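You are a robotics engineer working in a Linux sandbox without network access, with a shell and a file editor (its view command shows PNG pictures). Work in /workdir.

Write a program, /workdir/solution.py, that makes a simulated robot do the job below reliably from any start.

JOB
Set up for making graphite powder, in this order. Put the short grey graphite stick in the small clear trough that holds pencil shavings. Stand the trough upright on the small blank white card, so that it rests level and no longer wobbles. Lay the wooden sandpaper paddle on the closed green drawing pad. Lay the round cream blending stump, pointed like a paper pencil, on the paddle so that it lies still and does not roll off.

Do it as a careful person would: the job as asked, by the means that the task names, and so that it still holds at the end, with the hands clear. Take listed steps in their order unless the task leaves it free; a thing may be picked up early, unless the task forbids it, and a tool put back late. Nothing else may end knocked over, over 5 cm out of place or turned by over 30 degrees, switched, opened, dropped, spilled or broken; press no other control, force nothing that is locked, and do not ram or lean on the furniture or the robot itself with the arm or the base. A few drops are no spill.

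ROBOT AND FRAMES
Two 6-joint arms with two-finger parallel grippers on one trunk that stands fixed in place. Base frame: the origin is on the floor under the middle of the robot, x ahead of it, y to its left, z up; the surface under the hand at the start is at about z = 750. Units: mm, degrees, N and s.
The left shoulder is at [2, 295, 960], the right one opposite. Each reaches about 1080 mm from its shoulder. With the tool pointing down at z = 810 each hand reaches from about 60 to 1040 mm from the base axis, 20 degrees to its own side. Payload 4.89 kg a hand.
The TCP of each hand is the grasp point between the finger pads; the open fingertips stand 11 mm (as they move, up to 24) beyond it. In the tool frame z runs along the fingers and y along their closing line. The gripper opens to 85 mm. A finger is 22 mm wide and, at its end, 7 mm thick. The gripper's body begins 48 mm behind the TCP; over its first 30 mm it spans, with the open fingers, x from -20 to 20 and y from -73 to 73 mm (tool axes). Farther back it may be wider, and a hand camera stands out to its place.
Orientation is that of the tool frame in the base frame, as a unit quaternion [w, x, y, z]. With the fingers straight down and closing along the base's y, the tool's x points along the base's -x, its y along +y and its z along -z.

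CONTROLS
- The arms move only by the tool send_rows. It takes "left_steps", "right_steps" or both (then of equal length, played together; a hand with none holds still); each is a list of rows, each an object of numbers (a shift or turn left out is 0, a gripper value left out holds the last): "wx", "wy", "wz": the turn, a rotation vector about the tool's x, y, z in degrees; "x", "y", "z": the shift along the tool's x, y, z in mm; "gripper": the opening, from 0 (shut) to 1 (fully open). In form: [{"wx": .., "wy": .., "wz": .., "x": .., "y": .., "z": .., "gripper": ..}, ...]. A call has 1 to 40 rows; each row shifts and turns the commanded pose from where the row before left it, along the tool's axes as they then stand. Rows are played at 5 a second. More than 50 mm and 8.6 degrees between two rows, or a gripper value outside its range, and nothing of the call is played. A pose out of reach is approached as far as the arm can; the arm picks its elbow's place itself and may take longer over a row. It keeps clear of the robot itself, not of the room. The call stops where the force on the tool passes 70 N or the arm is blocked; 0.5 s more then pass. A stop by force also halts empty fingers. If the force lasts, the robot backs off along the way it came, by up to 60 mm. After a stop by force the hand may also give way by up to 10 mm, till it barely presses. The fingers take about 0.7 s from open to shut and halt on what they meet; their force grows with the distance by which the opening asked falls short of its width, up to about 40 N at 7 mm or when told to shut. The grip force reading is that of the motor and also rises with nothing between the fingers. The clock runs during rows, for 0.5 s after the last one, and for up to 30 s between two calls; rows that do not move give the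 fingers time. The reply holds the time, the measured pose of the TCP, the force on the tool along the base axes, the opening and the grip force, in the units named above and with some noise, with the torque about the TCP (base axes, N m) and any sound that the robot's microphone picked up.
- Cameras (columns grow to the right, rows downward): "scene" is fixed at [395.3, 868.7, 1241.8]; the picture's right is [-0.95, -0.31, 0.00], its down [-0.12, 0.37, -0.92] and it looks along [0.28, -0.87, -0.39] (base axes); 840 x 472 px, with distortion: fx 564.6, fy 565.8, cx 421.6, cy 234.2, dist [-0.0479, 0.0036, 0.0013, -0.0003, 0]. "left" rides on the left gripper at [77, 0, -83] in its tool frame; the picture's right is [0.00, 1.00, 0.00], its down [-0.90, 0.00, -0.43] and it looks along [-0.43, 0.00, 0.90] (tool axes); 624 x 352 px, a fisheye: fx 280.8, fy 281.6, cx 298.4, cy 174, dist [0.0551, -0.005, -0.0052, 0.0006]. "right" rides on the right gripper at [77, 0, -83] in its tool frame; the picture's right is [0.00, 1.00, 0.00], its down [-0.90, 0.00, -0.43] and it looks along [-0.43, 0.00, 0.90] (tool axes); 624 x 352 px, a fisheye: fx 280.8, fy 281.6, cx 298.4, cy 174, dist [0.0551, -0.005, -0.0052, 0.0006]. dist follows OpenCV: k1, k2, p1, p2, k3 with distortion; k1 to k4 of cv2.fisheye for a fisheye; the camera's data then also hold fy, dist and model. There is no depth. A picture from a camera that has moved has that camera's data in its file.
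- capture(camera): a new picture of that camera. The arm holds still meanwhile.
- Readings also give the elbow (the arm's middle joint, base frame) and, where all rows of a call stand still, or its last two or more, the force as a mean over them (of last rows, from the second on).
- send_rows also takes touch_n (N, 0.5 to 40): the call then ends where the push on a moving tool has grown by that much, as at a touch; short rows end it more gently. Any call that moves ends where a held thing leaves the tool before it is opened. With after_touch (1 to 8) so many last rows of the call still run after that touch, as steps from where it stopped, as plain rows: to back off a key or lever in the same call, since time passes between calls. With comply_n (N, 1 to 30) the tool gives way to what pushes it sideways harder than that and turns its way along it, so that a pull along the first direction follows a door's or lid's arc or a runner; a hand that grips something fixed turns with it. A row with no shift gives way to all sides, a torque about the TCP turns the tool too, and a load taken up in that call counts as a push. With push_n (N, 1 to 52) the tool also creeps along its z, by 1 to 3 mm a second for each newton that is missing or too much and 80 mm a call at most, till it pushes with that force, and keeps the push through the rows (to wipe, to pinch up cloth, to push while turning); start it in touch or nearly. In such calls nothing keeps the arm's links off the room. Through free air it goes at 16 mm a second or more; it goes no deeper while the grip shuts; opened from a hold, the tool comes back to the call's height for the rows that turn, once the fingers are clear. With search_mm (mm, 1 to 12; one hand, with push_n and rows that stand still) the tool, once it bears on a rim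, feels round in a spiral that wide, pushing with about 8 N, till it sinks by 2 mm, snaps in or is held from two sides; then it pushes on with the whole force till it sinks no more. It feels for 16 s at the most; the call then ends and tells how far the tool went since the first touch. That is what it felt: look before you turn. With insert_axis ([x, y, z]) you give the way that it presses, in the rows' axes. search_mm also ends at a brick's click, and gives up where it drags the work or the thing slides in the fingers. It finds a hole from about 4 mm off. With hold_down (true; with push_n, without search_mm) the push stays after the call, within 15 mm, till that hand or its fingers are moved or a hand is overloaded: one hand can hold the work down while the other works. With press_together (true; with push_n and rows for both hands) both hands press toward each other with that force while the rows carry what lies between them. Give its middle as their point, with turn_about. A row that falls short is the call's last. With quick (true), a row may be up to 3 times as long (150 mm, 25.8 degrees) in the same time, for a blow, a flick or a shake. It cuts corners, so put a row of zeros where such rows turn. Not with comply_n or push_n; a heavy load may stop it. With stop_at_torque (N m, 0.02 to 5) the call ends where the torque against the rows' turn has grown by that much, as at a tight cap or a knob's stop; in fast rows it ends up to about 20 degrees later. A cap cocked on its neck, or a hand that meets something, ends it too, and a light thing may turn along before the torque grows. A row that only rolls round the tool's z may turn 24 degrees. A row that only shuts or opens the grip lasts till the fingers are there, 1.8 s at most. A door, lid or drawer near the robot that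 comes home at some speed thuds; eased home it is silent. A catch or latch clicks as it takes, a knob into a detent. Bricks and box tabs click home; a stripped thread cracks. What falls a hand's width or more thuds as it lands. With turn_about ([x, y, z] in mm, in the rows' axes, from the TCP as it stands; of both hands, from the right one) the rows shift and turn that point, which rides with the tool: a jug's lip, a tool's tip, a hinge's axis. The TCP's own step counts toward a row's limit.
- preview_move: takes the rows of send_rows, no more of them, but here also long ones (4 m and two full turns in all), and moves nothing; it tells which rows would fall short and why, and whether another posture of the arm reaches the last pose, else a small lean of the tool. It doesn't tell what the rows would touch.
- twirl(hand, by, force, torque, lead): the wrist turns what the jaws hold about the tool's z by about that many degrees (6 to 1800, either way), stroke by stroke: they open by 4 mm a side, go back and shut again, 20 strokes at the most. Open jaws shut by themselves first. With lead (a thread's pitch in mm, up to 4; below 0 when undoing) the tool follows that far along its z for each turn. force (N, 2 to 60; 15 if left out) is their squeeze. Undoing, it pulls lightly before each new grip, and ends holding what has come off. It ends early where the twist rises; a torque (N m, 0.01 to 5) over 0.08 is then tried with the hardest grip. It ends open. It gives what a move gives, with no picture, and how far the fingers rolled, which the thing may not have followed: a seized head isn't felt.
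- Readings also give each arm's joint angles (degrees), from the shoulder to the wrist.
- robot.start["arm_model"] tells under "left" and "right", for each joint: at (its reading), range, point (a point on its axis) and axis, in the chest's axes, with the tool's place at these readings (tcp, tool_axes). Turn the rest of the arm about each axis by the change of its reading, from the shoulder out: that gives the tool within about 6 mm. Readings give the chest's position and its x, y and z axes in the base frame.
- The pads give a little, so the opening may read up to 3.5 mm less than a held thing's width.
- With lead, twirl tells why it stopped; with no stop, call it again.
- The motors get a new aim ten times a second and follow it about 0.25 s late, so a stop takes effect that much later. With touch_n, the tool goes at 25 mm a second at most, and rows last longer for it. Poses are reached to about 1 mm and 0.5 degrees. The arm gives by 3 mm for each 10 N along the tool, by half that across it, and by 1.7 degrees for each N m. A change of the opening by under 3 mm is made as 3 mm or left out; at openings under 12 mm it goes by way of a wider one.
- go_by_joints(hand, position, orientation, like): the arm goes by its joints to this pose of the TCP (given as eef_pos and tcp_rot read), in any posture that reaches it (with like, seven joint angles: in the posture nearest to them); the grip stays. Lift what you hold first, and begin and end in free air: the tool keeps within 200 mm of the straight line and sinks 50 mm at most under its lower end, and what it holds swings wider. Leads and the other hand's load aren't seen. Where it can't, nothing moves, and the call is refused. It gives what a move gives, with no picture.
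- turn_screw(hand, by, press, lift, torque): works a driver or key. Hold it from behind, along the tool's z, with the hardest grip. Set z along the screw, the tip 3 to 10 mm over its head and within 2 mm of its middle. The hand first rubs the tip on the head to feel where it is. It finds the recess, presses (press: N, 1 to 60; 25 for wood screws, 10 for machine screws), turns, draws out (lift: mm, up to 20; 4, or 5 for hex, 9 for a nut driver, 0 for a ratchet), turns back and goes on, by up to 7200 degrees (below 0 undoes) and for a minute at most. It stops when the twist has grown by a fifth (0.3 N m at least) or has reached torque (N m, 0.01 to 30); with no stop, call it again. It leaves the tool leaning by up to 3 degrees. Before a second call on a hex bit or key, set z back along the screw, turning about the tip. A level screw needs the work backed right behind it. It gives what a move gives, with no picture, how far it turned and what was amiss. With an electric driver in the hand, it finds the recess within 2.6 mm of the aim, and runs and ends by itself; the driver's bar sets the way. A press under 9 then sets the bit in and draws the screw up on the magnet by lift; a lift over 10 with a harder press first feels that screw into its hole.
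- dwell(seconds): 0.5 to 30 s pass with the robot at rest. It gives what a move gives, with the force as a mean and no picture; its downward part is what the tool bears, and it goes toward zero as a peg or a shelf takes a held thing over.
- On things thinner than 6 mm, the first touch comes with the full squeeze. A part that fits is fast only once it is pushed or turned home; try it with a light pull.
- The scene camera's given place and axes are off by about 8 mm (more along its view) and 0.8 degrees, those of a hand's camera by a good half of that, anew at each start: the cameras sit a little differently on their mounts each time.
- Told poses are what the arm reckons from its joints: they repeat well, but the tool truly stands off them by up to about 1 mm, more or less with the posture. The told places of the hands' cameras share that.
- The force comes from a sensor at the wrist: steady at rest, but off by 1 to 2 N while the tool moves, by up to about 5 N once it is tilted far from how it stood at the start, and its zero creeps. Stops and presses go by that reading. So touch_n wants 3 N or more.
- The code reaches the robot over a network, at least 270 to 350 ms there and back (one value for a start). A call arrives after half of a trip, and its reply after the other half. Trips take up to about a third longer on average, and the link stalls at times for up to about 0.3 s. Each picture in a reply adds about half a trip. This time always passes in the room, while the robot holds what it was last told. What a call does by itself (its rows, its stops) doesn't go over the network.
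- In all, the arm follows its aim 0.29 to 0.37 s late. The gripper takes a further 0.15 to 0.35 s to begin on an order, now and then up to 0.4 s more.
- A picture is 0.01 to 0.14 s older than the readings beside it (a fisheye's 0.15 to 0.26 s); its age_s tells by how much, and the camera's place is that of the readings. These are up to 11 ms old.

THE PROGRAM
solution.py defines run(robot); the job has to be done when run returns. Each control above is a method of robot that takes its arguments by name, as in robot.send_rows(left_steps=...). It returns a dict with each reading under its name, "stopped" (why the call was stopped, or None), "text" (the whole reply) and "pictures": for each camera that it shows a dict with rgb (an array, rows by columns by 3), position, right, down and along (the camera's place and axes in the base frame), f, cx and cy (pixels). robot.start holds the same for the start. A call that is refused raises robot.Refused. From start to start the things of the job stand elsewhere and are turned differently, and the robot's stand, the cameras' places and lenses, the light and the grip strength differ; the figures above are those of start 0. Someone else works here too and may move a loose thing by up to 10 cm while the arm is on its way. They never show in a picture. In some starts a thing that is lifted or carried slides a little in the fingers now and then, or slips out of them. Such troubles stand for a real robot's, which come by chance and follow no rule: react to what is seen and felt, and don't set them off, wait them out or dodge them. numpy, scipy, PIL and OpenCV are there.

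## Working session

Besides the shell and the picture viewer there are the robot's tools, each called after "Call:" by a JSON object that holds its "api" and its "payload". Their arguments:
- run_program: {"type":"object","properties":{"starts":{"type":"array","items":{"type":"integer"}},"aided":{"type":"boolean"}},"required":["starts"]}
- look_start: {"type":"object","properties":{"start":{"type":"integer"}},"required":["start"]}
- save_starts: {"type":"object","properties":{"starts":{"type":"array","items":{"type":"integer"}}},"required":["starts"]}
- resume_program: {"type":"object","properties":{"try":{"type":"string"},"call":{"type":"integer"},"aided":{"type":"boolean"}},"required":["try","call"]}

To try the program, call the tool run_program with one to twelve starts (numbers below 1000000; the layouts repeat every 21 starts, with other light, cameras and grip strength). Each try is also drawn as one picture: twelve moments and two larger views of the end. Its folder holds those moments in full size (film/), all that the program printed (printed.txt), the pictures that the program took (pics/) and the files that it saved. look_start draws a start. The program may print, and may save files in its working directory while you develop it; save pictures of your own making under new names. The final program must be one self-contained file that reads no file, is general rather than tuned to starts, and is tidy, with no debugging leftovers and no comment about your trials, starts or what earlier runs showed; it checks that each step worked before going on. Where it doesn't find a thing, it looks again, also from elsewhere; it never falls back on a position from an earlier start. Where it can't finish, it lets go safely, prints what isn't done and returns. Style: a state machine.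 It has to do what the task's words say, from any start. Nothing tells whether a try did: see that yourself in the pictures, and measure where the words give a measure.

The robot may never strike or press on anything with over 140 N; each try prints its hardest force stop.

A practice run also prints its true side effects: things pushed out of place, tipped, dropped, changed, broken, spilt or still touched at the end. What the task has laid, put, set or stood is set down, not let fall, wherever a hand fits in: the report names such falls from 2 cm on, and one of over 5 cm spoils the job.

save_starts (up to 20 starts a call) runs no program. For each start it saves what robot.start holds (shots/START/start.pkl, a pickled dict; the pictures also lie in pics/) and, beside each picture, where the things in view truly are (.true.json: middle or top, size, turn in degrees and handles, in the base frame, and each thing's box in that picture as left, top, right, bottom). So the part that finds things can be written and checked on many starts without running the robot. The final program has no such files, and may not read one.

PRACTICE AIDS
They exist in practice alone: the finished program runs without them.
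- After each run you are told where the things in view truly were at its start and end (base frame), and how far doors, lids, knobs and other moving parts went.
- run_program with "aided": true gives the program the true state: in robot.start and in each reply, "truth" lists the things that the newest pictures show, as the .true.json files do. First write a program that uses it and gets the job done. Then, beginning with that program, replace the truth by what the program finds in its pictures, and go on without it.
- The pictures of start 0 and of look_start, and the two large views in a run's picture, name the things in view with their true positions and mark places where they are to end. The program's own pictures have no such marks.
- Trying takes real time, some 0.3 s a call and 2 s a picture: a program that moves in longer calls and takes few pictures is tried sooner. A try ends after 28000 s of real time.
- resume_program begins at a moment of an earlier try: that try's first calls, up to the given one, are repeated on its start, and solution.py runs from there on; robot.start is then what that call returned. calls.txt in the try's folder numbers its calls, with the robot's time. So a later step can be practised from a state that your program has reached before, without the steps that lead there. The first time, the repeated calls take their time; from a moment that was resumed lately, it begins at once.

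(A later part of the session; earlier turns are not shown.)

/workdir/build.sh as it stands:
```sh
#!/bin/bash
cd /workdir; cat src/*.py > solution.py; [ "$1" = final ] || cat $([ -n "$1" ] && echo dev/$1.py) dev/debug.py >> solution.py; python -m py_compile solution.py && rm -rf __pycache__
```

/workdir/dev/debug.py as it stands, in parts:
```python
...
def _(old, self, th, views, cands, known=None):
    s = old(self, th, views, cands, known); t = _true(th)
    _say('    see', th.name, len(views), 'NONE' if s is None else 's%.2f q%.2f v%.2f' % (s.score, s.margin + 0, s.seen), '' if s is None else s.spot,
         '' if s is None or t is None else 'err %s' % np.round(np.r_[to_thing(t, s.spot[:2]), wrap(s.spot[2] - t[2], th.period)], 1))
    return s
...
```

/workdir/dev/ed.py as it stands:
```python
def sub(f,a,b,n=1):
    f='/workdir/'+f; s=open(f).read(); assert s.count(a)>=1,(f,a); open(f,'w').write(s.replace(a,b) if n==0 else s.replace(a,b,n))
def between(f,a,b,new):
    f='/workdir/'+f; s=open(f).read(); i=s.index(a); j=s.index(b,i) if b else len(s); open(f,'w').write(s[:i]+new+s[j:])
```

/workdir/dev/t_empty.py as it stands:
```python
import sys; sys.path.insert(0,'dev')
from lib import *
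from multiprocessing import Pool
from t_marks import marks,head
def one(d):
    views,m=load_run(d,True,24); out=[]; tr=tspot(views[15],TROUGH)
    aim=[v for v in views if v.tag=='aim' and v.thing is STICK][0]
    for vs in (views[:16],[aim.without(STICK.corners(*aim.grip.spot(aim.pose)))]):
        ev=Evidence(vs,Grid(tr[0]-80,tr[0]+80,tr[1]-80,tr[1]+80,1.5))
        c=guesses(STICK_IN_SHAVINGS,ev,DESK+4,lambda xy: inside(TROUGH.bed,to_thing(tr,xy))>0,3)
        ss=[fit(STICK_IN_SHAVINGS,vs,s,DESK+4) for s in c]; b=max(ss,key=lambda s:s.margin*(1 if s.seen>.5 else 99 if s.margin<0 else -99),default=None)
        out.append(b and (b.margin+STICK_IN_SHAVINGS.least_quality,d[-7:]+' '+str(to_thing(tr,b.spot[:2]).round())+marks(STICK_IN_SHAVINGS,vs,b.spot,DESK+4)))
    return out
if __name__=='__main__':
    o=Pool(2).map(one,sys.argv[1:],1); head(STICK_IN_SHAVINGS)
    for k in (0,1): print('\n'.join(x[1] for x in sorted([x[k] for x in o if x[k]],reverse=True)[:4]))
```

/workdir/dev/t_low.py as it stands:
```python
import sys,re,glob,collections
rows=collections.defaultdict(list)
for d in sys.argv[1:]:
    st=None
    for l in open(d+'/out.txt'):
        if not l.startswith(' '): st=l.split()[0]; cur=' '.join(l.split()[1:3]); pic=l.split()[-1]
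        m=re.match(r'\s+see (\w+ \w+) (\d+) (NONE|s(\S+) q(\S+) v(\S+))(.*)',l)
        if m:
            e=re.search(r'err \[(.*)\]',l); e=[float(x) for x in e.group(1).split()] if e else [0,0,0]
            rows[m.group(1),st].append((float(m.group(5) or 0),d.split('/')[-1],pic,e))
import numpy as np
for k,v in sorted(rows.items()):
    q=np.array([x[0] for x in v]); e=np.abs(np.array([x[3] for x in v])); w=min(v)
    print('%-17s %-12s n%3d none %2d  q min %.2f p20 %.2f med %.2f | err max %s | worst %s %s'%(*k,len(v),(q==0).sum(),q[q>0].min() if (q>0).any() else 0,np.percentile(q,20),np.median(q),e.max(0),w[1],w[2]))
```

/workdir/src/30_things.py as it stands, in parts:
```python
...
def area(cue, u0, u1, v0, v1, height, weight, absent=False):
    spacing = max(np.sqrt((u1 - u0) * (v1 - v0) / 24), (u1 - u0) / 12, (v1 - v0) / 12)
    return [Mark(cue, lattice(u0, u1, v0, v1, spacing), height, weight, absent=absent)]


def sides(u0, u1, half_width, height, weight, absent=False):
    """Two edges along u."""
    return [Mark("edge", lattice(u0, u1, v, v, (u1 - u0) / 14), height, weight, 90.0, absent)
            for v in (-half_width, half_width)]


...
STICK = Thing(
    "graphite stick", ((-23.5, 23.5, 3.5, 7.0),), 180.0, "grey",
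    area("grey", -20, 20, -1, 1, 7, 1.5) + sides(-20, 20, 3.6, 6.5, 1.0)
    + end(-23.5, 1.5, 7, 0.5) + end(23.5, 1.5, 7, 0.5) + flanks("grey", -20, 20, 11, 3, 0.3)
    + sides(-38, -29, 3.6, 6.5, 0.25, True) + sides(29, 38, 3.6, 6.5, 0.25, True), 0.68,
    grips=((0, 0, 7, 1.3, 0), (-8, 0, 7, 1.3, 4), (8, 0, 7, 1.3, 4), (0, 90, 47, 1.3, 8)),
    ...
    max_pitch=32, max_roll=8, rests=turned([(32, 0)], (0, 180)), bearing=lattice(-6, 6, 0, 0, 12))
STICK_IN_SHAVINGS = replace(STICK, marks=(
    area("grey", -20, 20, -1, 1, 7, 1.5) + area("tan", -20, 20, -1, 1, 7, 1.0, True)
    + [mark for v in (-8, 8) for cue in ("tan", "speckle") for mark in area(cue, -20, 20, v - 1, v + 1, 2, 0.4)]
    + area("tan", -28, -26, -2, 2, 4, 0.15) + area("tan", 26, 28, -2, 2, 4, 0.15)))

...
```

```bash
cd /workdir && python - <<'E'
import sys; sys.path.insert(0,'dev')
from ed import *
sub('src/30_things.py','''STICK_IN_SHAVINGS = replace(STICK, marks=(
    area("grey", -20, 20, -1, 1, 7, 1.5) + area("tan", -20, 20, -1, 1, 7, 1.0, True)''','''STICK_IN_SHAVINGS = replace(STICK, least_quality=0.77, marks=(
    area("grey", -20, 20, -1, 1, 7, 2.0) + area("tan", -20, 20, -1, 1, 7, 2.0, True)''')
sub('src/30_things.py','area("tan", -28, -26, -2, 2, 4, 0.15) + area("tan", 26, 28, -2, 2, 4, 0.15)','area("tan", -28, -26, -2, 2, 4, 0.1) + area("tan", 26, 28, -2, 2, 4, 0.1)')
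sub('src/30_things.py','sides(29, 38, 3.6, 6.5, 0.25, True), 0.68,','sides(29, 38, 3.6, 6.5, 0.25, True), 0.7,')
sub('dev/debug.py',"'s%.2f q%.2f v%.2f'","'s%.2f m%.2f v%.2f'")
sub('dev/t_low.py',r"q(\S+)",r"m(\S+)")
sub('dev/t_low.py',"float(m.group(5) or 0)","float(m.group(5) or -1)+1")
sub('dev/t_low.py',"q[q>0].min() if (q>0).any() else 0,np.percentile(q,20),np.median(q)","q[q>0].min()-1 if (q>0).any() else 0,np.percentile(q,20)-1,np.median(q)-1")
E
export OMP_NUM_THREADS=1; python dev/t_empty.py $(cat dev/runs.txt) | cut -c1-50; python dev/t_close.py $(cat dev/runs.txt) | grep "stick"; ./build.sh; du -sh runs; df -h /workdir | tail -1
```

```text
graphite stick                                    
start12 [-37.   5.]s0.69 q0.69 v1.00 [0. 0. 0.]   
_start8 [-41.  -1.]s0.69 q0.69 v1.00 [0. 0. 0.]   
_start2 [-41.   3.]s0.68 q0.68 v1.00 [0. 0. 0.]   
start15 [-41.   2.]s0.67 q0.67 v1.00 [0. 0. 0.]   
start10 [-41.  -5.]s0.75 q0.75 v1.00 [0. 0. 0.]   
_start8 [-39.   9.]s0.73 q0.73 v1.00 [0. 0. 0.]   
_start7 [-34.  14.]s0.71 q0.71 v1.00 [0. 0. 0.]   
_start6 [-45.  22.]s0.68 q0.68 v0.97 [0. 0. 0.]   
stick   approach n 22 q min 0.76 0.82 p20 0.85 med 0.87 | err max [1.4 1.1 0.7] | 008_start0:16 009_start10:16
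stick*  review   n 22 q min 0.83 0.84 p20 0.89 med 0.94 | err max [1.7 1.6 0.5] | 009_start10:29 013_start18:28
stick*  verify   n 21 q min 0.94 0.97 p20 0.98 med 0.99 | err max [1.4 1.4 0.5] | 008_start0:18 008_start6:18
1.7G	runs
/dev/vda        252G  3.1G   79G   4% /
```

Call:
{"api": "run_program", "payload": {"starts": [21,22,23,24,25,26,27,28,29,30,31,37], "aided": true}}

```text
start 21: the program ran to its end; ended at 373 s after 147 calls; force stops 0; side effects: none; picture: runs/015_start21/film.png
truly, at the start (base frame, mm): graphite stick middle [629.0, -515.0, 753.0], turned 118.0 degrees; shavings tray middle [493.0, -411.0, 769.0], turned -23.0 degrees; small mount board middle [546.0, -117.0, 751.0], turned -19.0 degrees; sandpaper lead pointer middle [988.0, -219.0, 754.0], turned 52.0 degrees; drawing pad middle [597.0, 159.0, 755.0], turned -75.0 degrees; blending stump middle [920.0, 376.0, 755.0], turned 57.0 degrees; sharpener crank middle [675.0, -627.0, 830.0], turned to 90.0 degrees (shut 0.0, open 360.0); shading study middle [880.0, -395.0, 751.0], turned -2.0 degrees; drawing pencil middle [857.0, 170.0, 754.0], turned 71.0 degrees; drawing pencil middle [848.0, 54.0, 753.0], turned -1.0 degrees; drawing pencil middle [853.0, 46.0, 753.0], turned -1.0 degrees; drawing pencil middle [855.0, 38.0, 753.0], turned -1.0 degrees; sketch sheet middle [875.0, 208.0, 750.0], its own corners [[726.0, 312.0, 750.0], [727.0, 102.0, 750.0], [1024.0, 103.0, 750.0], [1023.0, 313.0, 750.0]], 100% lying open; block eraser middle [800.0, -75.0, 756.0], turned 10.0 degrees; yellow artificial flower bunch middle [944.0, 70.0, 782.0], turned -90.0 degrees; battery eraser middle [834.0, -144.0, 759.0], turned -6.0 degrees
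truly, at the end (base frame, mm): graphite stick middle [540.0, -115.0, 760.0], turned -138.0 degrees; shavings tray middle [548.0, -122.0, 771.0], turned 56.0 degrees; small mount board middle [546.0, -117.0, 751.0], turned -19.0 degrees; sandpaper lead pointer middle [589.0, 155.0, 764.0], turned 46.0 degrees; drawing pad middle [597.0, 159.0, 755.0], turned -75.0 degrees; blending stump middle [611.0, 180.0, 774.0], turned 46.0 degrees; sharpener crank middle [675.0, -627.0, 830.0], turned to 90.0 degrees (shut 0.0, open 360.0)
truly, parts that move: sharpener crank turns from 0 (shut) to 360 (open) degrees: 90 at the start, 90 to 90 on the way, 90 at the end; left desk drawer slides from 0 (shut) to 330 (open) mm: 0 at the start, 0 to 0 on the way, 0 at the end; right desk drawer slides from 0 (shut) to 330 (open) mm: 0 at the start, 0 to 0 on the way, 0 at the end; lamp switch turns from -9 (shut) to 9 (open) degrees: 9 at the start, 9 to 9 on the way, 9 at the end; lamp arm turns from 0 (shut) to -70 (open) degrees: -0 at the start, -0 to -0 on the way, -0 at the end; eraser button slides from 0 (shut) to 2 (open) mm: -0 at the start, -0 to -0 on the way, -0 at the end; eraser nib turns from 0 (shut) to 360 (open) degrees: -0 at the start, -0 to -0 on the way, -0 at the end; spray button slides from 0 (shut) to 6 (open) mm: -0 at the start, -0 to -0 on the way, -0 at the end
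Done: stick in the trough, trough on the card, paddle on the pad, stump on the paddle.
states 49 {'plan': 7, 'approach': 6, 'grasp': 6, 'inspect': 1} pics 38

start 22: the program did not end by itself; ended at 35 s after 21 calls; force stops 0; side effects: none; picture: runs/015_start22/film.png
truly, at the start (base frame, mm): graphite stick middle [651.0, -456.0, 753.0], turned -109.0 degrees; shavings tray middle [531.0, -334.0, 769.0], turned 60.0 degrees; small mount board middle [592.0, -129.0, 751.0], turned 28.0 degrees; sandpaper lead pointer middle [970.0, -260.0, 754.0], turned -85.0 degrees; drawing pad middle [530.0, 376.0, 755.0], turned 148.0 degrees; blending stump middle [866.0, 532.0, 755.0], turned -161.0 degrees; drawing pencil middle [807.0, 120.0, 754.0], turned 71.0 degrees; sketch sheet middle [825.0, 158.0, 750.0], its own corners [[676.0, 262.0, 750.0], [677.0, 52.0, 750.0], [974.0, 53.0, 750.0], [973.0, 263.0, 750.0]], 100% lying open; sharpener crank middle [625.0, -677.0, 830.0], turned to 90.0 degrees (shut 0.0, open 360.0); drawing pencil middle [798.0, 4.0, 753.0], turned -1.0 degrees; drawing pencil middle [803.0, -4.0, 753.0], turned -1.0 degrees; drawing pencil middle [805.0, -12.0, 753.0], turned -1.0 degrees; shading study middle [830.0, -445.0, 751.0], turned -2.0 degrees
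truly, at the end (base frame, mm): graphite stick middle [651.0, -456.0, 753.0], turned -109.0 degrees; shavings tray middle [531.0, -334.0, 769.0], turned 60.0 degrees; small mount board middle [592.0, -129.0, 751.0], turned 28.0 degrees; sandpaper lead pointer middle [970.0, -260.0, 754.0], turned -85.0 degrees; drawing pad middle [530.0, 376.0, 755.0], turned 148.0 degrees; blending stump middle [866.0, 532.0, 755.0], turned -161.0 degrees; block eraser middle [750.0, -125.0, 756.0], turned 10.0 degrees; battery eraser middle [783.0, -194.0, 759.0], turned -6.0 degrees; eraser button middle [804.0, -197.0, 769.0], slid to -0.0 (shut 0.0, open 2.0); drawing pencil middle [805.0, -12.0, 753.0], turned -1.0 degrees; drawing pencil middle [798.0, 4.0, 753.0], turned -1.0 degrees; drawing pencil middle [803.0, -4.0, 753.0], turned -1.0 degrees; blending brush middle [830.0, 450.0, 754.0], turned 0.0 degrees; eraser nib middle [845.0, -201.0, 759.0], turned to -0.0 degrees (shut 0.0, open 360.0); kneaded eraser middle [865.0, -120.0, 756.0]; blue artificial flower bunch middle [897.0, 8.0, 784.0], turned -90.0 degrees
truly, parts that move: sharpener crank turns from 0 (shut) to 360 (open) degrees: 90 at the start, 90 to 90 on the way, 90 at the end; lamp arm turns from 0 (shut) to -70 (open) degrees: -0 at the start, -0 to -0 on the way, -0 at the end; lamp switch turns from -9 (shut) to 9 (open) degrees: 9 at the start, 9 to 9 on the way, 9 at the end; lamp head turns from 0 (shut) to 45 (open) degrees: -0 at the start, -0 to -0 on the way, -0 at the end; eraser button slides from 0 (shut) to 2 (open) mm: -0 at the start, -0 to -0 on the way, -0 at the end; eraser nib turns from 0 (shut) to 360 (open) degrees: -0 at the start, -0 to -0 on the way, -0 at the end; spray button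 slides from 0 (shut) to 6 (open) mm: -0 at the start, -0 to -0 on the way, -0 at the end

start 23: the program ran to its end; ended at 293 s after 117 calls; force stops 0; side effects: none; picture: runs/015_start23/film.png
truly, at the start (base frame, mm): graphite stick middle [485.0, -297.0, 753.0], turned -159.0 degrees; shavings tray middle [485.0, -398.0, 769.0], turned -47.0 degrees; small mount board middle [583.0, 80.0, 751.0], turned -87.0 degrees; sandpaper lead pointer middle [720.0, -372.0, 754.0], turned 112.0 degrees; drawing pad middle [519.0, 313.0, 755.0], turned 158.0 degrees; blending stump middle [999.0, 329.0, 755.0], turned 44.0 degrees; sharpener crank middle [675.0, -676.0, 830.0], turned to 90.0 degrees (shut 0.0, open 360.0); shading study middle [880.0, -445.0, 751.0], turned -2.0 degrees; battery eraser middle [834.0, -194.0, 759.0], turned -6.0 degrees; right desk drawer middle [650.0, -220.0, 654.0], slid to 0.0 (shut 0.0, open 330.0)
truly, at the end (base frame, mm): graphite stick middle [586.0, 84.0, 760.0], turned -131.0 degrees; shavings tray middle [583.0, 74.0, 771.0], turned -11.0 degrees; small mount board middle [583.0, 80.0, 751.0], turned -87.0 degrees; sandpaper lead pointer middle [519.0, 319.0, 764.0], turned 98.0 degrees; drawing pad middle [519.0, 313.0, 755.0], turned 158.0 degrees; blending stump middle [515.0, 349.0, 774.0], turned 99.0 degrees; sharpener crank middle [675.0, -676.0, 830.0], turned to 90.0 degrees (shut 0.0, open 360.0)
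truly, parts that move: sharpener crank turns from 0 (shut) to 360 (open) degrees: 90 at the start, 90 to 90 on the way, 90 at the end; right desk drawer slides from 0 (shut) to 330 (open) mm: 0 at the start, 0 to 0 on the way, 0 at the end; left desk drawer slides from 0 (shut) to 330 (open) mm: 0 at the start, 0 to 0 on the way, 0 at the end; lamp switch turns from -9 (shut) to 9 (open) degrees: 9 at the start, 9 to 9 on the way, 9 at the end; lamp arm turns from 0 (shut) to -70 (open) degrees: -0 at the start, -0 to -0 on the way, -0 at the end; lamp head turns from 0 (shut) to 45 (open) degrees: -0 at the start, -0 to -0 on the way, -0 at the end; eraser nib turns from 0 (shut) to 360 (open) degrees: -0 at the start, -0 to -0 on the way, -0 at the end; spray button slides from 0 (shut) to 6 (open) mm: -0 at the start, -0 to -0 on the way, -0 at the end
Done: stick in the trough, trough on the card, paddle on the pad, stump on the paddle.
states 41 {} pics 32

start 24: the program ran to its end; ended at 353 s after 144 calls; force stops 0; side effects: none; picture: runs/015_start24/film.png
truly, at the start (base frame, mm): graphite stick middle [697.0, -519.0, 753.0], turned -74.0 degrees; shavings tray middle [520.0, -410.0, 769.0], turned -114.0 degrees; small mount board middle [545.0, -30.0, 751.0], turned -158.0 degrees; sandpaper lead pointer middle [788.0, -302.0, 754.0], turned 25.0 degrees; drawing pad middle [556.0, 185.0, 755.0], turned -17.0 degrees; blending stump middle [900.0, 365.0, 755.0], turned -86.0 degrees; sharpener crank middle [675.0, -677.0, 830.0], turned to 90.0 degrees (shut 0.0, open 360.0); drawing pencil middle [848.0, 4.0, 753.0], turned -1.0 degrees; drawing pencil middle [853.0, -4.0, 753.0], turned -1.0 degrees; drawing pencil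 middle [857.0, 120.0, 754.0], turned 71.0 degrees; drawing pencil middle [855.0, -12.0, 753.0], turned -1.0 degrees; shading study middle [880.0, -445.0, 751.0], turned -2.0 degrees; block eraser middle [800.0, -125.0, 756.0], turned 10.0 degrees; battery eraser middle [833.0, -194.0, 759.0], turned -6.0 degrees; sketch sheet middle [875.0, 158.0, 750.0], its own corners [[726.0, 262.0, 750.0], [727.0, 52.0, 750.0], [1024.0, 53.0, 750.0], [1023.0, 263.0, 750.0]], 100% lying open; eraser button middle [854.0, -197.0, 769.0], slid to -0.0 (shut 0.0, open 2.0)
truly, at the end (base frame, mm): graphite stick middle [552.0, -28.0, 760.0], turned -53.0 degrees; shavings tray middle [540.0, -31.0, 771.0], turned -83.0 degrees; small mount board middle [545.0, -30.0, 751.0], turned -158.0 degrees; sandpaper lead pointer middle [552.0, 178.0, 764.0], turned 43.0 degrees; drawing pad middle [556.0, 185.0, 755.0], turned -17.0 degrees; blending stump middle [574.0, 199.0, 774.0], turned -136.0 degrees; sharpener crank middle [675.0, -677.0, 830.0], turned to 90.0 degrees (shut 0.0, open 360.0)
truly, parts that move: sharpener crank turns from 0 (shut) to 360 (open) degrees: 90 at the start, 90 to 90 on the way, 90 at the end; eraser button slides from 0 (shut) to 2 (open) mm: -0 at the start, -0 to -0 on the way, -0 at the end; left desk drawer slides from 0 (shut) to 330 (open) mm: 0 at the start, 0 to 0 on the way, 0 at the end; right desk drawer slides from 0 (shut) to 330 (open) mm: 0 at the start, 0 to 0 on the way, 0 at the end; lamp switch turns from -9 (shut) to 9 (open) degrees: 9 at the start, 9 to 9 on the way, 9 at the end; lamp arm turns from 0 (shut) to -70 (open) degrees: -0 at the start, -0 to -0 on the way, -0 at the end; lamp head turns from 0 (shut) to 45 (open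) degrees: -0 at the start, -0 to -0 on the way, -0 at the end; eraser nib turns from 0 (shut) to 360 (open) degrees: -0 at the start, -0 to -0 on the way, -0 at the end
Done: stick in the trough, trough on the card, paddle on the pad, stump on the paddle.
states 50 {'plan': 6, 'inspect': 1, 'approach': 5, 'grasp': 5, 'lift': 5, 'carry': 5, 'set_down': 5, 'verify': 5} pics 37

start 25: the program ran to its end; ended at 327 s after 132 calls; force stops 0; side effects: none; picture: runs/015_start25/film.png
truly, at the start (base frame, mm): graphite stick middle [351.0, -207.0, 753.0], turned -111.0 degrees; shavings tray middle [276.0, -37.0, 769.0], turned 86.0 degrees; small mount board middle [440.0, -69.0, 751.0], turned 49.0 degrees; sandpaper lead pointer middle [800.0, -149.0, 754.0], turned 79.0 degrees; drawing pad middle [409.0, 136.0, 755.0], turned -80.0 degrees; blending stump middle [906.0, 256.0, 755.0], turned 97.0 degrees; drawing pencil middle [657.0, 170.0, 754.0], turned 71.0 degrees; drawing pencil middle [648.0, 54.0, 753.0], turned -1.0 degrees; eraser button middle [654.0, -147.0, 769.0], slid to -0.0 (shut 0.0, open 2.0); battery eraser middle [634.0, -144.0, 759.0], turned -6.0 degrees; sketch sheet middle [675.0, 208.0, 750.0], its own corners [[526.0, 312.0, 750.0], [527.0, 102.0, 750.0], [824.0, 103.0, 750.0], [823.0, 313.0, 750.0]], 100% lying open; drawing pencil middle [653.0, 46.0, 753.0], turned -1.0 degrees; yellow artificial flower bunch middle [744.0, 70.0, 782.0], turned -90.0 degrees; blue artificial flower bunch middle [747.0, 58.0, 784.0], turned -90.0 degrees; drawing pencil middle [655.0, 38.0, 753.0], turned -1.0 degrees; red artificial flower bunch middle [761.0, 76.0, 783.0], turned -90.0 degrees
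truly, at the end (base frame, mm): graphite stick middle [435.0, -70.0, 760.0], turned 165.0 degrees; shavings tray middle [445.0, -66.0, 771.0], turned 124.0 degrees; small mount board middle [440.0, -69.0, 751.0], turned 49.0 degrees; sandpaper lead pointer middle [405.0, 135.0, 764.0], turned 40.0 degrees; drawing pad middle [409.0, 136.0, 755.0], turned -80.0 degrees; blending stump middle [427.0, 155.0, 774.0], turned 41.0 degrees; sharpener crank middle [475.0, -627.0, 830.0], turned to 90.0 degrees (shut 0.0, open 360.0); blending brush middle [680.0, 500.0, 754.0], turned 0.0 degrees
truly, parts that move: eraser button slides from 0 (shut) to 2 (open) mm: -0 at the start, -0 to -0 on the way, -0 at the end; lamp switch turns from -9 (shut) to 9 (open) degrees: 9 at the start, 9 to 9 on the way, 9 at the end; lamp head turns from 0 (shut) to 45 (open) degrees: -0 at the start, -0 to -0 on the way, -0 at the end; eraser nib turns from 0 (shut) to 360 (open) degrees: -0 at the start, -0 to -0 on the way, -0 at the end; sharpener crank turns from 0 (shut) to 360 (open) degrees: 90 at the start, 90 to 90 on the way, 90 at the end; spray button slides from 0 (shut) to 6 (open) mm: -0 at the start, -0 to -0 on the way, -0 at the end; right desk drawer slides from 0 (shut) to 330 (open) mm: 0 at the start, 0 to 0 on the way, 0 at the end; left desk drawer slides from 0 (shut) to 330 (open) mm: 0 at the start, 0 to 0 on the way, 0 at the end
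Done: stick in the trough, trough on the card, paddle on the pad, stump on the paddle.
states 50 {'choose_step': 6, 'plan': 5, 'approach': 5, 'grasp': 5, 'lift': 5, 'aim': 5, 'recover': 2, 'search_near': 2} pics 34

start 26: the program ran to its end; ended at 286 s after 117 calls; force stops 0; side effects: none; picture: runs/015_start26/film.png
truly, at the start (base frame, mm): graphite stick middle [608.0, -322.0, 753.0], turned 136.0 degrees; shavings tray middle [419.0, -196.0, 769.0], turned -15.0 degrees; small mount board middle [490.0, -40.0, 751.0], turned 28.0 degrees; sandpaper lead pointer middle [679.0, -413.0, 754.0], turned -80.0 degrees; drawing pad middle [543.0, 235.0, 755.0], turned -66.0 degrees; blending stump middle [723.0, 508.0, 755.0], turned -19.0 degrees; drawing pencil middle [807.0, 120.0, 754.0], turned 71.0 degrees; drawing pencil middle [798.0, 4.0, 753.0], turned -1.0 degrees; sketch sheet middle [825.0, 158.0, 750.0], its own corners [[676.0, 263.0, 750.0], [677.0, 53.0, 750.0], [974.0, 53.0, 750.0], [973.0, 263.0, 750.0]], 100% lying open; drawing pencil middle [803.0, -4.0, 753.0], turned -1.0 degrees; battery eraser middle [784.0, -194.0, 759.0], turned -6.0 degrees; drawing pencil middle [805.0, -11.0, 753.0], turned -1.0 degrees; block eraser middle [750.0, -125.0, 756.0], turned 10.0 degrees; eraser button middle [804.0, -196.0, 769.0], slid to -0.0 (shut 0.0, open 2.0); yellow artificial flower bunch middle [894.0, 20.0, 782.0], turned -90.0 degrees; paper slip middle [872.0, 45.0, 750.0], its own corners [[900.0, 51.0, 750.0], [843.0, 50.0, 750.0], [843.0, 40.0, 750.0], [900.0, 40.0, 750.0]], 100% lying open
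truly, at the end (base frame, mm): graphite stick middle [496.0, -39.0, 760.0], turned -166.0 degrees; shavings tray middle [488.0, -43.0, 771.0], turned -47.0 degrees; small mount board middle [490.0, -40.0, 751.0], turned 28.0 degrees; sandpaper lead pointer middle [539.0, 233.0, 764.0], turned -126.0 degrees; drawing pad middle [543.0, 235.0, 755.0], turned -66.0 degrees; blending stump middle [519.0, 207.0, 774.0], turned 54.0 degrees; sharpener crank middle [625.0, -676.0, 830.0], turned to 90.0 degrees (shut 0.0, open 360.0)
truly, parts that move: eraser button slides from 0 (shut) to 2 (open) mm: -0 at the start, -0 to -0 on the way, -0 at the end; lamp arm turns from 0 (shut) to -70 (open) degrees: -0 at the start, -0 to -0 on the way, -0 at the end; lamp switch turns from -9 (shut) to 9 (open) degrees: 9 at the start, 9 to 9 on the way, 9 at the end; sharpener crank turns from 0 (shut) to 360 (open) degrees: 90 at the start, 90 to 90 on the way, 90 at the end; lamp head turns from 0 (shut) to 45 (open) degrees: -0 at the start, -0 to -0 on the way, -0 at the end; eraser nib turns from 0 (shut) to 360 (open) degrees: -0 at the start, -0 to -0 on the way, -0 at the end; spray button slides from 0 (shut) to 6 (open) mm: -0 at the start, -0 to -0 on the way, -0 at the end; right desk drawer slides from 0 (shut) to 330 (open) mm: 0 at the start, 0 to 0 on the way, 0 at the end
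Done: stick in the trough, trough on the card, paddle on the pad, stump on the paddle.
states 41 {} pics 32

start 27: the program ran to its end; ended at 275 s after 116 calls; force stops 0; side effects: none; picture: runs/015_start27/film.png
truly, at the start (base frame, mm): graphite stick middle [496.0, -302.0, 753.0], turned -90.0 degrees; shavings tray middle [427.0, -122.0, 769.0], turned 91.0 degrees; small mount board middle [592.0, 60.0, 751.0], turned -59.0 degrees; sandpaper lead pointer middle [685.0, -232.0, 754.0], turned 84.0 degrees; drawing pad middle [465.0, 317.0, 755.0], turned 161.0 degrees; blending stump middle [696.0, 378.0, 755.0], turned -15.0 degrees; drawing pencil middle [807.0, 170.0, 754.0], turned 71.0 degrees; sketch sheet middle [825.0, 208.0, 750.0], its own corners [[676.0, 313.0, 750.0], [677.0, 103.0, 750.0], [974.0, 103.0, 750.0], [973.0, 313.0, 750.0]], 100% lying open; battery eraser middle [784.0, -144.0, 759.0], turned -6.0 degrees; right desk drawer middle [600.0, -170.0, 654.0], slid to 0.0 (shut 0.0, open 330.0); drawing pencil middle [798.0, 54.0, 753.0], turned -1.0 degrees; eraser button middle [804.0, -146.0, 769.0], slid to -0.0 (shut 0.0, open 2.0); drawing pencil middle [803.0, 46.0, 753.0], turned -1.0 degrees; block eraser middle [750.0, -75.0, 756.0], turned 10.0 degrees; sharpener crank middle [625.0, -626.0, 830.0], turned to 90.0 degrees (shut 0.0, open 360.0); drawing pencil middle [805.0, 39.0, 753.0], turned -1.0 degrees
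truly, at the end (base frame, mm): graphite stick middle [589.0, 63.0, 760.0], turned 165.0 degrees; shavings tray middle [597.0, 56.0, 771.0], turned 46.0 degrees; small mount board middle [592.0, 60.0, 751.0], turned -59.0 degrees; sandpaper lead pointer middle [467.0, 324.0, 764.0], turned 102.0 degrees; drawing pad middle [465.0, 317.0, 755.0], turned 161.0 degrees; blending stump middle [461.0, 355.0, 774.0], turned -78.0 degrees; sharpener crank middle [625.0, -626.0, 830.0], turned to 90.0 degrees (shut 0.0, open 360.0); left desk drawer middle [600.0, 570.0, 654.0], slid to 0.0 (shut 0.0, open 330.0)
truly, parts that move: right desk drawer slides from 0 (shut) to 330 (open) mm: 0 at the start, 0 to 0 on the way, 0 at the end; eraser button slides from 0 (shut) to 2 (open) mm: -0 at the start, -0 to -0 on the way, -0 at the end; sharpener crank turns from 0 (shut) to 360 (open) degrees: 90 at the start, 90 to 90 on the way, 90 at the end; lamp switch turns from -9 (shut) to 9 (open) degrees: 9 at the start, 9 to 9 on the way, 9 at the end; left desk drawer slides from 0 (shut) to 330 (open) mm: 0 at the start, 0 to 0 on the way, 0 at the end; lamp head turns from 0 (shut) to 45 (open) degrees: -0 at the start, -0 to -0 on the way, -0 at the end; spray button slides from 0 (shut) to 6 (open) mm: -0 at the start, -0 to -0 on the way, -0 at the end; eraser nib turns from 0 (shut) to 360 (open) degrees: -0 at the start, -0 to -0 on the way, -0 at the end
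Done: stick in the trough, trough on the card, paddle on the pad, stump on the paddle.
states 41 {} pics 32

start 28: the program ran to its end; ended at 290 s after 120 calls; force stops 0; side effects: none; picture: runs/015_start28/film.png
truly, at the start (base frame, mm): graphite stick middle [484.0, -456.0, 753.0], turned 25.0 degrees; shavings tray middle [588.0, -326.0, 769.0], turned -77.0 degrees; small mount board middle [522.0, -167.0, 751.0], turned 135.0 degrees; sandpaper lead pointer middle [747.0, -338.0, 754.0], turned -178.0 degrees; drawing pad middle [520.0, 297.0, 755.0], turned -177.0 degrees; blending stump middle [841.0, 339.0, 755.0], turned 176.0 degrees; sharpener crank middle [625.0, -676.0, 830.0], turned to 90.0 degrees (shut 0.0, open 360.0); drawing pencil middle [807.0, 120.0, 754.0], turned 71.0 degrees; drawing pencil middle [798.0, 4.0, 753.0], turned -1.0 degrees; sketch sheet middle [825.0, 158.0, 750.0], its own corners [[676.0, 263.0, 750.0], [677.0, 53.0, 750.0], [974.0, 53.0, 750.0], [973.0, 263.0, 750.0]], 100% lying open; drawing pencil middle [803.0, -4.0, 753.0], turned -1.0 degrees; drawing pencil middle [805.0, -11.0, 753.0], turned -1.0 degrees; shading study middle [830.0, -445.0, 751.0], turned -2.0 degrees; block eraser middle [750.0, -125.0, 756.0], turned 10.0 degrees; yellow artificial flower bunch middle [894.0, 20.0, 782.0], turned -90.0 degrees; blue artificial flower bunch middle [897.0, 8.0, 784.0], turned -90.0 degrees
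truly, at the end (base frame, mm): graphite stick middle [526.0, -171.0, 760.0], turned 4.0 degrees; shavings tray middle [518.0, -164.0, 771.0], turned -121.0 degrees; small mount board middle [522.0, -167.0, 751.0], turned 135.0 degrees; sandpaper lead pointer middle [517.0, 303.0, 764.0], turned -117.0 degrees; drawing pad middle [520.0, 297.0, 755.0], turned -177.0 degrees; blending stump middle [500.0, 274.0, 774.0], turned -117.0 degrees; sharpener crank middle [625.0, -676.0, 830.0], turned to 90.0 degrees (shut 0.0, open 360.0)
truly, parts that move: sharpener crank turns from 0 (shut) to 360 (open) degrees: 90 at the start, 90 to 90 on the way, 90 at the end; lamp switch turns from -9 (shut) to 9 (open) degrees: 9 at the start, 9 to 9 on the way, 9 at the end; eraser button slides from 0 (shut) to 2 (open) mm: -0 at the start, -0 to -0 on the way, -0 at the end; eraser nib turns from 0 (shut) to 360 (open) degrees: -0 at the start, -0 to -0 on the way, -0 at the end; spray button slides from 0 (shut) to 6 (open) mm: -0 at the start, -0 to -0 on the way, -0 at the end
Done: stick in the trough, trough on the card, paddle on the pad, stump on the paddle.
states 41 {} pics 33

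start 29: the program ran to its end; ended at 347 s after 149 calls; force stops 0; side effects: none; picture: runs/015_start29/film.png
truly, at the start (base frame, mm): graphite stick middle [669.0, -123.0, 753.0], turned -177.0 degrees; shavings tray middle [489.0, -226.0, 769.0], turned -179.0 degrees; small mount board middle [541.0, -74.0, 751.0], turned -95.0 degrees; sandpaper lead pointer middle [737.0, -275.0, 754.0], turned -180.0 degrees; drawing pad middle [510.0, 203.0, 755.0], turned 103.0 degrees; blending stump middle [789.0, 461.0, 755.0], turned -168.0 degrees; drawing pencil middle [807.0, 170.0, 754.0], turned 71.0 degrees; sketch sheet middle [825.0, 208.0, 750.0], its own corners [[676.0, 312.0, 750.0], [677.0, 102.0, 750.0], [974.0, 103.0, 750.0], [973.0, 313.0, 750.0]], 100% lying open; drawing pencil middle [798.0, 54.0, 753.0], turned -1.0 degrees; drawing pencil middle [803.0, 46.0, 753.0], turned -1.0 degrees; drawing pencil middle [805.0, 38.0, 753.0], turned -1.0 degrees; battery eraser middle [784.0, -144.0, 759.0], turned -6.0 degrees; eraser button middle [804.0, -147.0, 769.0], slid to -0.0 (shut 0.0, open 2.0); yellow artificial flower bunch middle [894.0, 70.0, 782.0], turned -90.0 degrees; paper slip middle [872.0, 95.0, 750.0], its own corners [[900.0, 101.0, 750.0], [843.0, 100.0, 750.0], [843.0, 90.0, 750.0], [900.0, 90.0, 750.0]], 100% lying open; blue artificial flower bunch middle [897.0, 58.0, 784.0], turned -90.0 degrees
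truly, at the end (base frame, mm): graphite stick middle [541.0, -80.0, 760.0], turned 144.0 degrees; shavings tray middle [541.0, -69.0, 771.0], turned 175.0 degrees; small mount board middle [541.0, -74.0, 751.0], turned -95.0 degrees; sandpaper lead pointer middle [516.0, 206.0, 764.0], turned -137.0 degrees; drawing pad middle [510.0, 203.0, 755.0], turned 103.0 degrees; blending stump middle [488.0, 182.0, 774.0], turned -137.0 degrees; sharpener crank middle [625.0, -627.0, 830.0], turned to 90.0 degrees (shut 0.0, open 360.0); left desk drawer middle [600.0, 570.0, 654.0], slid to 0.0 (shut 0.0, open 330.0)
truly, parts that move: eraser button slides from 0 (shut) to 2 (open) mm: -0 at the start, -0 to -0 on the way, -0 at the end; lamp switch turns from -9 (shut) to 9 (open) degrees: 9 at the start, 9 to 9 on the way, 9 at the end; right desk drawer slides from 0 (shut) to 330 (open) mm: 0 at the start, 0 to 0 on the way, 0 at the end; left desk drawer slides from 0 (shut) to 330 (open) mm: 0 at the start, 0 to 0 on the way, 0 at the end; lamp head turns from 0 (shut) to 45 (open) degrees: -0 at the start, -0 to -0 on the way, -0 at the end; sharpener crank turns from 0 (shut) to 360 (open) degrees: 90 at the start, 90 to 90 on the way, 90 at the end; spray button slides from 0 (shut) to 6 (open) mm: -0 at the start, -0 to -0 on the way, -0 at the end; eraser nib turns from 0 (shut) to 360 (open) degrees: -0 at the start, -0 to -0 on the way, -0 at the end
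Done: stick in the trough, trough on the card, paddle on the pad, stump on the paddle.
states 58 {'choose_step': 7, 'plan': 6, 'approach': 6, 'grasp': 6, 'lift': 6, 'aim': 6, 'carry': 5, 'recover': 2, 'search_near': 2} pics 37

start 30: the program ran to its end; ended at 294 s after 117 calls; force stops 1, the hardest at 70 N; side effects: none; picture: runs/015_start30/film.png
truly, at the start (base frame, mm): graphite stick middle [524.0, -320.0, 753.0], turned 13.0 degrees; shavings tray middle [643.0, -430.0, 769.0], turned -132.0 degrees; small mount board middle [507.0, -95.0, 751.0], turned 126.0 degrees; sandpaper lead pointer middle [671.0, -228.0, 754.0], turned -8.0 degrees; drawing pad middle [554.0, 168.0, 755.0], turned 31.0 degrees; blending stump middle [1004.0, 385.0, 755.0], turned 174.0 degrees; sharpener crank middle [675.0, -626.0, 830.0], turned to 90.0 degrees (shut 0.0, open 360.0); drawing pencil middle [848.0, 54.0, 753.0], turned -1.0 degrees; drawing pencil middle [857.0, 170.0, 754.0], turned 71.0 degrees; drawing pencil middle [853.0, 46.0, 753.0], turned -1.0 degrees; drawing pencil middle [855.0, 39.0, 753.0], turned -1.0 degrees; block eraser middle [800.0, -75.0, 756.0], turned 10.0 degrees; shading study middle [880.0, -395.0, 751.0], turned -2.0 degrees; sketch sheet middle [875.0, 208.0, 750.0], its own corners [[726.0, 313.0, 750.0], [727.0, 103.0, 750.0], [1024.0, 103.0, 750.0], [1023.0, 313.0, 750.0]], 100% lying open
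truly, at the end (base frame, mm): graphite stick middle [512.0, -98.0, 760.0], turned -68.0 degrees; shavings tray middle [504.0, -91.0, 771.0], turned -128.0 degrees; small mount board middle [507.0, -95.0, 751.0], turned 126.0 degrees; sandpaper lead pointer middle [559.0, 163.0, 764.0], turned -29.0 degrees; drawing pad middle [554.0, 168.0, 755.0], turned 31.0 degrees; blending stump middle [583.0, 149.0, 774.0], turned 150.0 degrees; sharpener crank middle [675.0, -626.0, 830.0], turned to 90.0 degrees (shut 0.0, open 360.0)
truly, parts that move: sharpener crank turns from 0 (shut) to 360 (open) degrees: 90 at the start, 90 to 90 on the way, 90 at the end; lamp switch turns from -9 (shut) to 9 (open) degrees: 9 at the start, 9 to 9 on the way, 9 at the end; lamp arm turns from 0 (shut) to -70 (open) degrees: -0 at the start, -0 to -0 on the way, -0 at the end; left desk drawer slides from 0 (shut) to 330 (open) mm: 0 at the start, 0 to 0 on the way, 0 at the end; right desk drawer slides from 0 (shut) to 330 (open) mm: 0 at the start, 0 to 0 on the way, 0 at the end; eraser button slides from 0 (shut) to 2 (open) mm: -0 at the start, -0 to -0 on the way, -0 at the end; eraser nib turns from 0 (shut) to 360 (open) degrees: -0 at the start, -0 to -0 on the way, -0 at the end; spray button slides from 0 (shut) to 6 (open) mm: -0 at the start, -0 to -0 on the way, -0 at the end
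Done: stick in the trough, trough on the card, paddle on the pad, stump on the paddle.
states 41 {} pics 32

start 31: the program ran to its end; ended at 436 s after 186 calls; force stops 0; side effects: none; picture: runs/015_start31/film.png
truly, at the start (base frame, mm): graphite stick middle [559.0, -276.0, 753.0], turned -58.0 degrees; shavings tray middle [454.0, -110.0, 769.0], turned 50.0 degrees; small mount board middle [601.0, -148.0, 751.0], turned 62.0 degrees; sandpaper lead pointer middle [908.0, -291.0, 754.0], turned 2.0 degrees; drawing pad middle [524.0, 141.0, 755.0], turned 173.0 degrees; blending stump middle [632.0, 357.0, 755.0], turned -9.0 degrees; sharpener crank middle [625.0, -627.0, 830.0], turned to 90.0 degrees (shut 0.0, open 360.0); drawing pencil middle [798.0, 54.0, 753.0], turned -1.0 degrees; drawing pencil middle [803.0, 46.0, 753.0], turned -1.0 degrees; drawing pencil middle [805.0, 38.0, 753.0], turned -1.0 degrees; drawing pencil middle [807.0, 170.0, 754.0], turned 71.0 degrees; block eraser middle [750.0, -75.0, 756.0], turned 10.0 degrees; sketch sheet middle [825.0, 208.0, 750.0], its own corners [[676.0, 312.0, 750.0], [677.0, 102.0, 750.0], [974.0, 103.0, 750.0], [973.0, 313.0, 750.0]], 100% lying open; yellow artificial flower bunch middle [894.0, 70.0, 782.0], turned -90.0 degrees; blue artificial flower bunch middle [897.0, 58.0, 784.0], turned -90.0 degrees; shading study middle [830.0, -395.0, 751.0], turned -2.0 degrees
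truly, at the end (base frame, mm): graphite stick middle [602.0, -142.0, 760.0], turned -162.0 degrees; shavings tray middle [600.0, -153.0, 771.0], turned -13.0 degrees; small mount board middle [601.0, -148.0, 751.0], turned 62.0 degrees; sandpaper lead pointer middle [526.0, 148.0, 764.0], turned -68.0 degrees; drawing pad middle [524.0, 141.0, 755.0], turned 173.0 degrees; blending stump middle [538.0, 120.0, 774.0], turned -68.0 degrees; sharpener crank middle [625.0, -627.0, 830.0], turned to 90.0 degrees (shut 0.0, open 360.0)
truly, parts that move: sharpener crank turns from 0 (shut) to 360 (open) degrees: 90 at the start, 90 to 90 on the way, 90 at the end; lamp arm turns from 0 (shut) to -70 (open) degrees: -0 at the start, -0 to -0 on the way, -0 at the end; lamp switch turns from -9 (shut) to 9 (open) degrees: 9 at the start, 9 to 9 on the way, 9 at the end; lamp head turns from 0 (shut) to 45 (open) degrees: -0 at the start, -0 to -0 on the way, -0 at the end; spray button slides from 0 (shut) to 6 (open) mm: -0 at the start, -0 to -0 on the way, -0 at the end; eraser button slides from 0 (shut) to 2 (open) mm: -0 at the start, -0 to -0 on the way, -0 at the end; eraser nib turns from 0 (shut) to 360 (open) degrees: -0 at the start, -0 to -0 on the way, -0 at the end
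Done: stick in the trough, trough on the card, paddle on the pad, stump on the paddle.
states 77 {'choose_step': 10, 'plan': 10, 'approach': 10, 'grasp': 9, 'lift': 8, 'aim': 6, 'recover': 4, 'search_near': 4} pics 42

start 37: the program ran to its end; ended at 301 s after 116 calls; force stops 0; side effects: none; picture: runs/015_start37/film.png
truly, at the start (base frame, mm): graphite stick middle [526.0, -435.0, 753.0], turned -138.0 degrees; shavings tray middle [585.0, -353.0, 769.0], turned -13.0 degrees; small mount board middle [645.0, -32.0, 751.0], turned -163.0 degrees; sandpaper lead pointer middle [771.0, -288.0, 754.0], turned -150.0 degrees; drawing pad middle [695.0, 180.0, 755.0], turned -3.0 degrees; blending stump middle [736.0, 414.0, 755.0], turned 67.0 degrees; sharpener crank middle [725.0, -677.0, 830.0], turned to 90.0 degrees (shut 0.0, open 360.0); right desk drawer middle [700.0, -220.0, 654.0], slid to 0.0 (shut 0.0, open 330.0); battery eraser middle [883.0, -195.0, 759.0], turned -6.0 degrees; eraser button middle [904.0, -197.0, 769.0], slid to -0.0 (shut 0.0, open 2.0); block eraser middle [850.0, -125.0, 756.0], turned 10.0 degrees; shading study middle [930.0, -445.0, 751.0], turned -2.0 degrees
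truly, at the end (base frame, mm): graphite stick middle [654.0, -31.0, 760.0], turned -179.0 degrees; shavings tray middle [642.0, -35.0, 771.0], turned -58.0 degrees; small mount board middle [645.0, -32.0, 751.0], turned -163.0 degrees; sandpaper lead pointer middle [696.0, 174.0, 764.0], turned -123.0 degrees; drawing pad middle [695.0, 180.0, 755.0], turned -3.0 degrees; blending stump middle [679.0, 147.0, 774.0], turned 57.0 degrees
truly, parts that move: sharpener crank turns from 0 (shut) to 360 (open) degrees: 90 at the start, 90 to 90 on the way, 90 at the end; right desk drawer slides from 0 (shut) to 330 (open) mm: 0 at the start, 0 to 0 on the way, 0 at the end; eraser button slides from 0 (shut) to 2 (open) mm: -0 at the start, -0 to -0 on the way, -0 at the end; left desk drawer slides from 0 (shut) to 330 (open) mm: 0 at the start, 0 to 0 on the way, 0 at the end; eraser nib turns from 0 (shut) to 360 (open) degrees: -0 at the start, -0 to -0 on the way, -0 at the end
Done: stick in the trough, trough on the card, paddle on the pad, stump on the paddle.
states 41 {} pics 32
```

```bash
cd /workdir && grep -n "SHORT" runs/015_start30/out.txt | cut -c1-260; grep -n "grip" runs/015_start30/out.txt | awk '$7>5' | cut -c1-200; grep -v "send_rows$\|capture$\|dwell$" runs/015_start30/calls.txt | head; grep -A16 "^plan blending" runs/015_start30/out.txt | cut -c1-200
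```

```text
26:    move right SHORT [ 649.  -435.4  774.8 -161.2    0.     0. ] top 774.8 err [ 0.7 -0.5  5.1  0.2 -0.1  0.4] stopped in row 10 (right hand): the force on the tool changed by as much as was asked; the commanded pose now  [0.0, 0.1, -0.5]
48:    move right SHORT [511.1 -97.5 781.5 -39.1   0.    0. ] top 781.5 err [ 0.7  0.3  5.2 -0.  -0.4  0.2] stopped in row 12 (right hand): the force on the tool changed by as much as was asked; the commanded pose now  [0.1, 0.7, -0.3]
70:    move right SHORT [570.4 155.6 779.8 -29.2   0.    0. ] top 779.8 err [ 0.2  0.4  6.6 -0.1  0.2  0.1] stopped in row 9 (right hand): the force on the tool changed by as much as was asked; the commanded pose now l [-0.2, 0.7, -0.1]
93:    move left SHORT [580.3 150.4 791.9 -29.8  16.    0. ] top 791.9 err [-0.8 -0.1  7.6 -0.3  0.1  0.2] stopped in row 7 (left hand): the force on the tool changed by as much as was asked; the commanded pose now li [-0.7, -0.8, 0.1]
94:    move left SHORT [579.5 150.3 795.9 -30.1  16.1   0.2] top 795.9 err [0.2 0.1 3.3 0.  0.  0. ] stopped in row 5 (left hand): the force on the tool changed by as much as was asked; the commanded pose now li [-0.3, -0.8, 0.9]
18:    grip right 3.0 -> 6.9 7.8 err [ 0.7 -0.5  0.2  0.1 -0.1  0.1] F [0.2, 0.5, -0.1]
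40:    grip right 54.0 -> 58.4 18.5 err [ 0.3 -0.   0.2 -0.2 -0.1 -0.1] F [0.2, 1.0, 0.1]
62:    grip right 28.0 -> 31.5 18.0 err [-0.2 -0.4  1.6 -0.1  0.1 -0.1] F [0.0, 0.1, -0.5]
85:    grip left 7.0 -> 10.8 6.1 err [-0.6 -1.7  2.6 -0.1  0.4  0.1] F [0.5, -0.5, 0.2]
plan blending stump t 186.1 pic 25
    plan left u 0 open 31 cost 4.8 11.5 [1001.1  385.   777.9   -6.2   16.     0. ] [579.2 151.5 796.9 -29.6  16.    0. ] 
approach blending stump t 186.1 pic 25
    move right ok [ 360. -600. 1000.  -20.    0.    0.] top 1000.0 err [ 1.6 -0.4  1.5  0.3 -0.2 -0. ]  
    grip left 31.0 -> 30.8 0.0 err [ 0.1  0.1 -1.1 -0.2  0.2 -0.2] F [0.5, -0.5, -0.3]
    move left ok [1001.1  385.   847.9   -6.2   16.     0. ] top 1000.0 err [ 0.5 -1.7  2.  -0.2  0.4  0.1]  
    see blending stump 1 s0.85 m0.13 v1.00 [1007.1  384.8  173.8] err [-3.1 -0.1 -0.2]
grasp blending stump t 206.2 pic 26
    grip left 7.0 -> 10.8 6.1 err [-0.6 -1.7  2.6 -0.1  0.4  0.1] F [0.5, -0.5, 0.2]
lift blending stump t 219.9 pic 26
aim blending stump t 221.7 pic 26
    move left ok [648.4 233.  814.9 -29.6  16.    0. ] top 814.9 err [-0.9 -0.7  1.4 -0.1  0.2  0.3]  
    see sandpaper paddle 1 s0.77 m0.13 v0.79 [557.6 163.4 -29.8] err [-1.4 -0.3 -0.8]
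carry blending stump t 226.7 pic 27
    move left ok [580.3 150.4 814.9 -29.8  16.    0. ] top 814.9 err [-1.  -0.4  0.7 -0.2  0.2  0.3]  
set_down blending stump t 230.4 pic 27
    move left SHORT [580.3 150.4 791.9 -29.8  16.    0. ] top 791.9 err [-0.8 -0.1  7.6 -0.3  0.1  0.2] stopped in row 7 (left hand): the force on the tool changed by as much as was asked; the command
```

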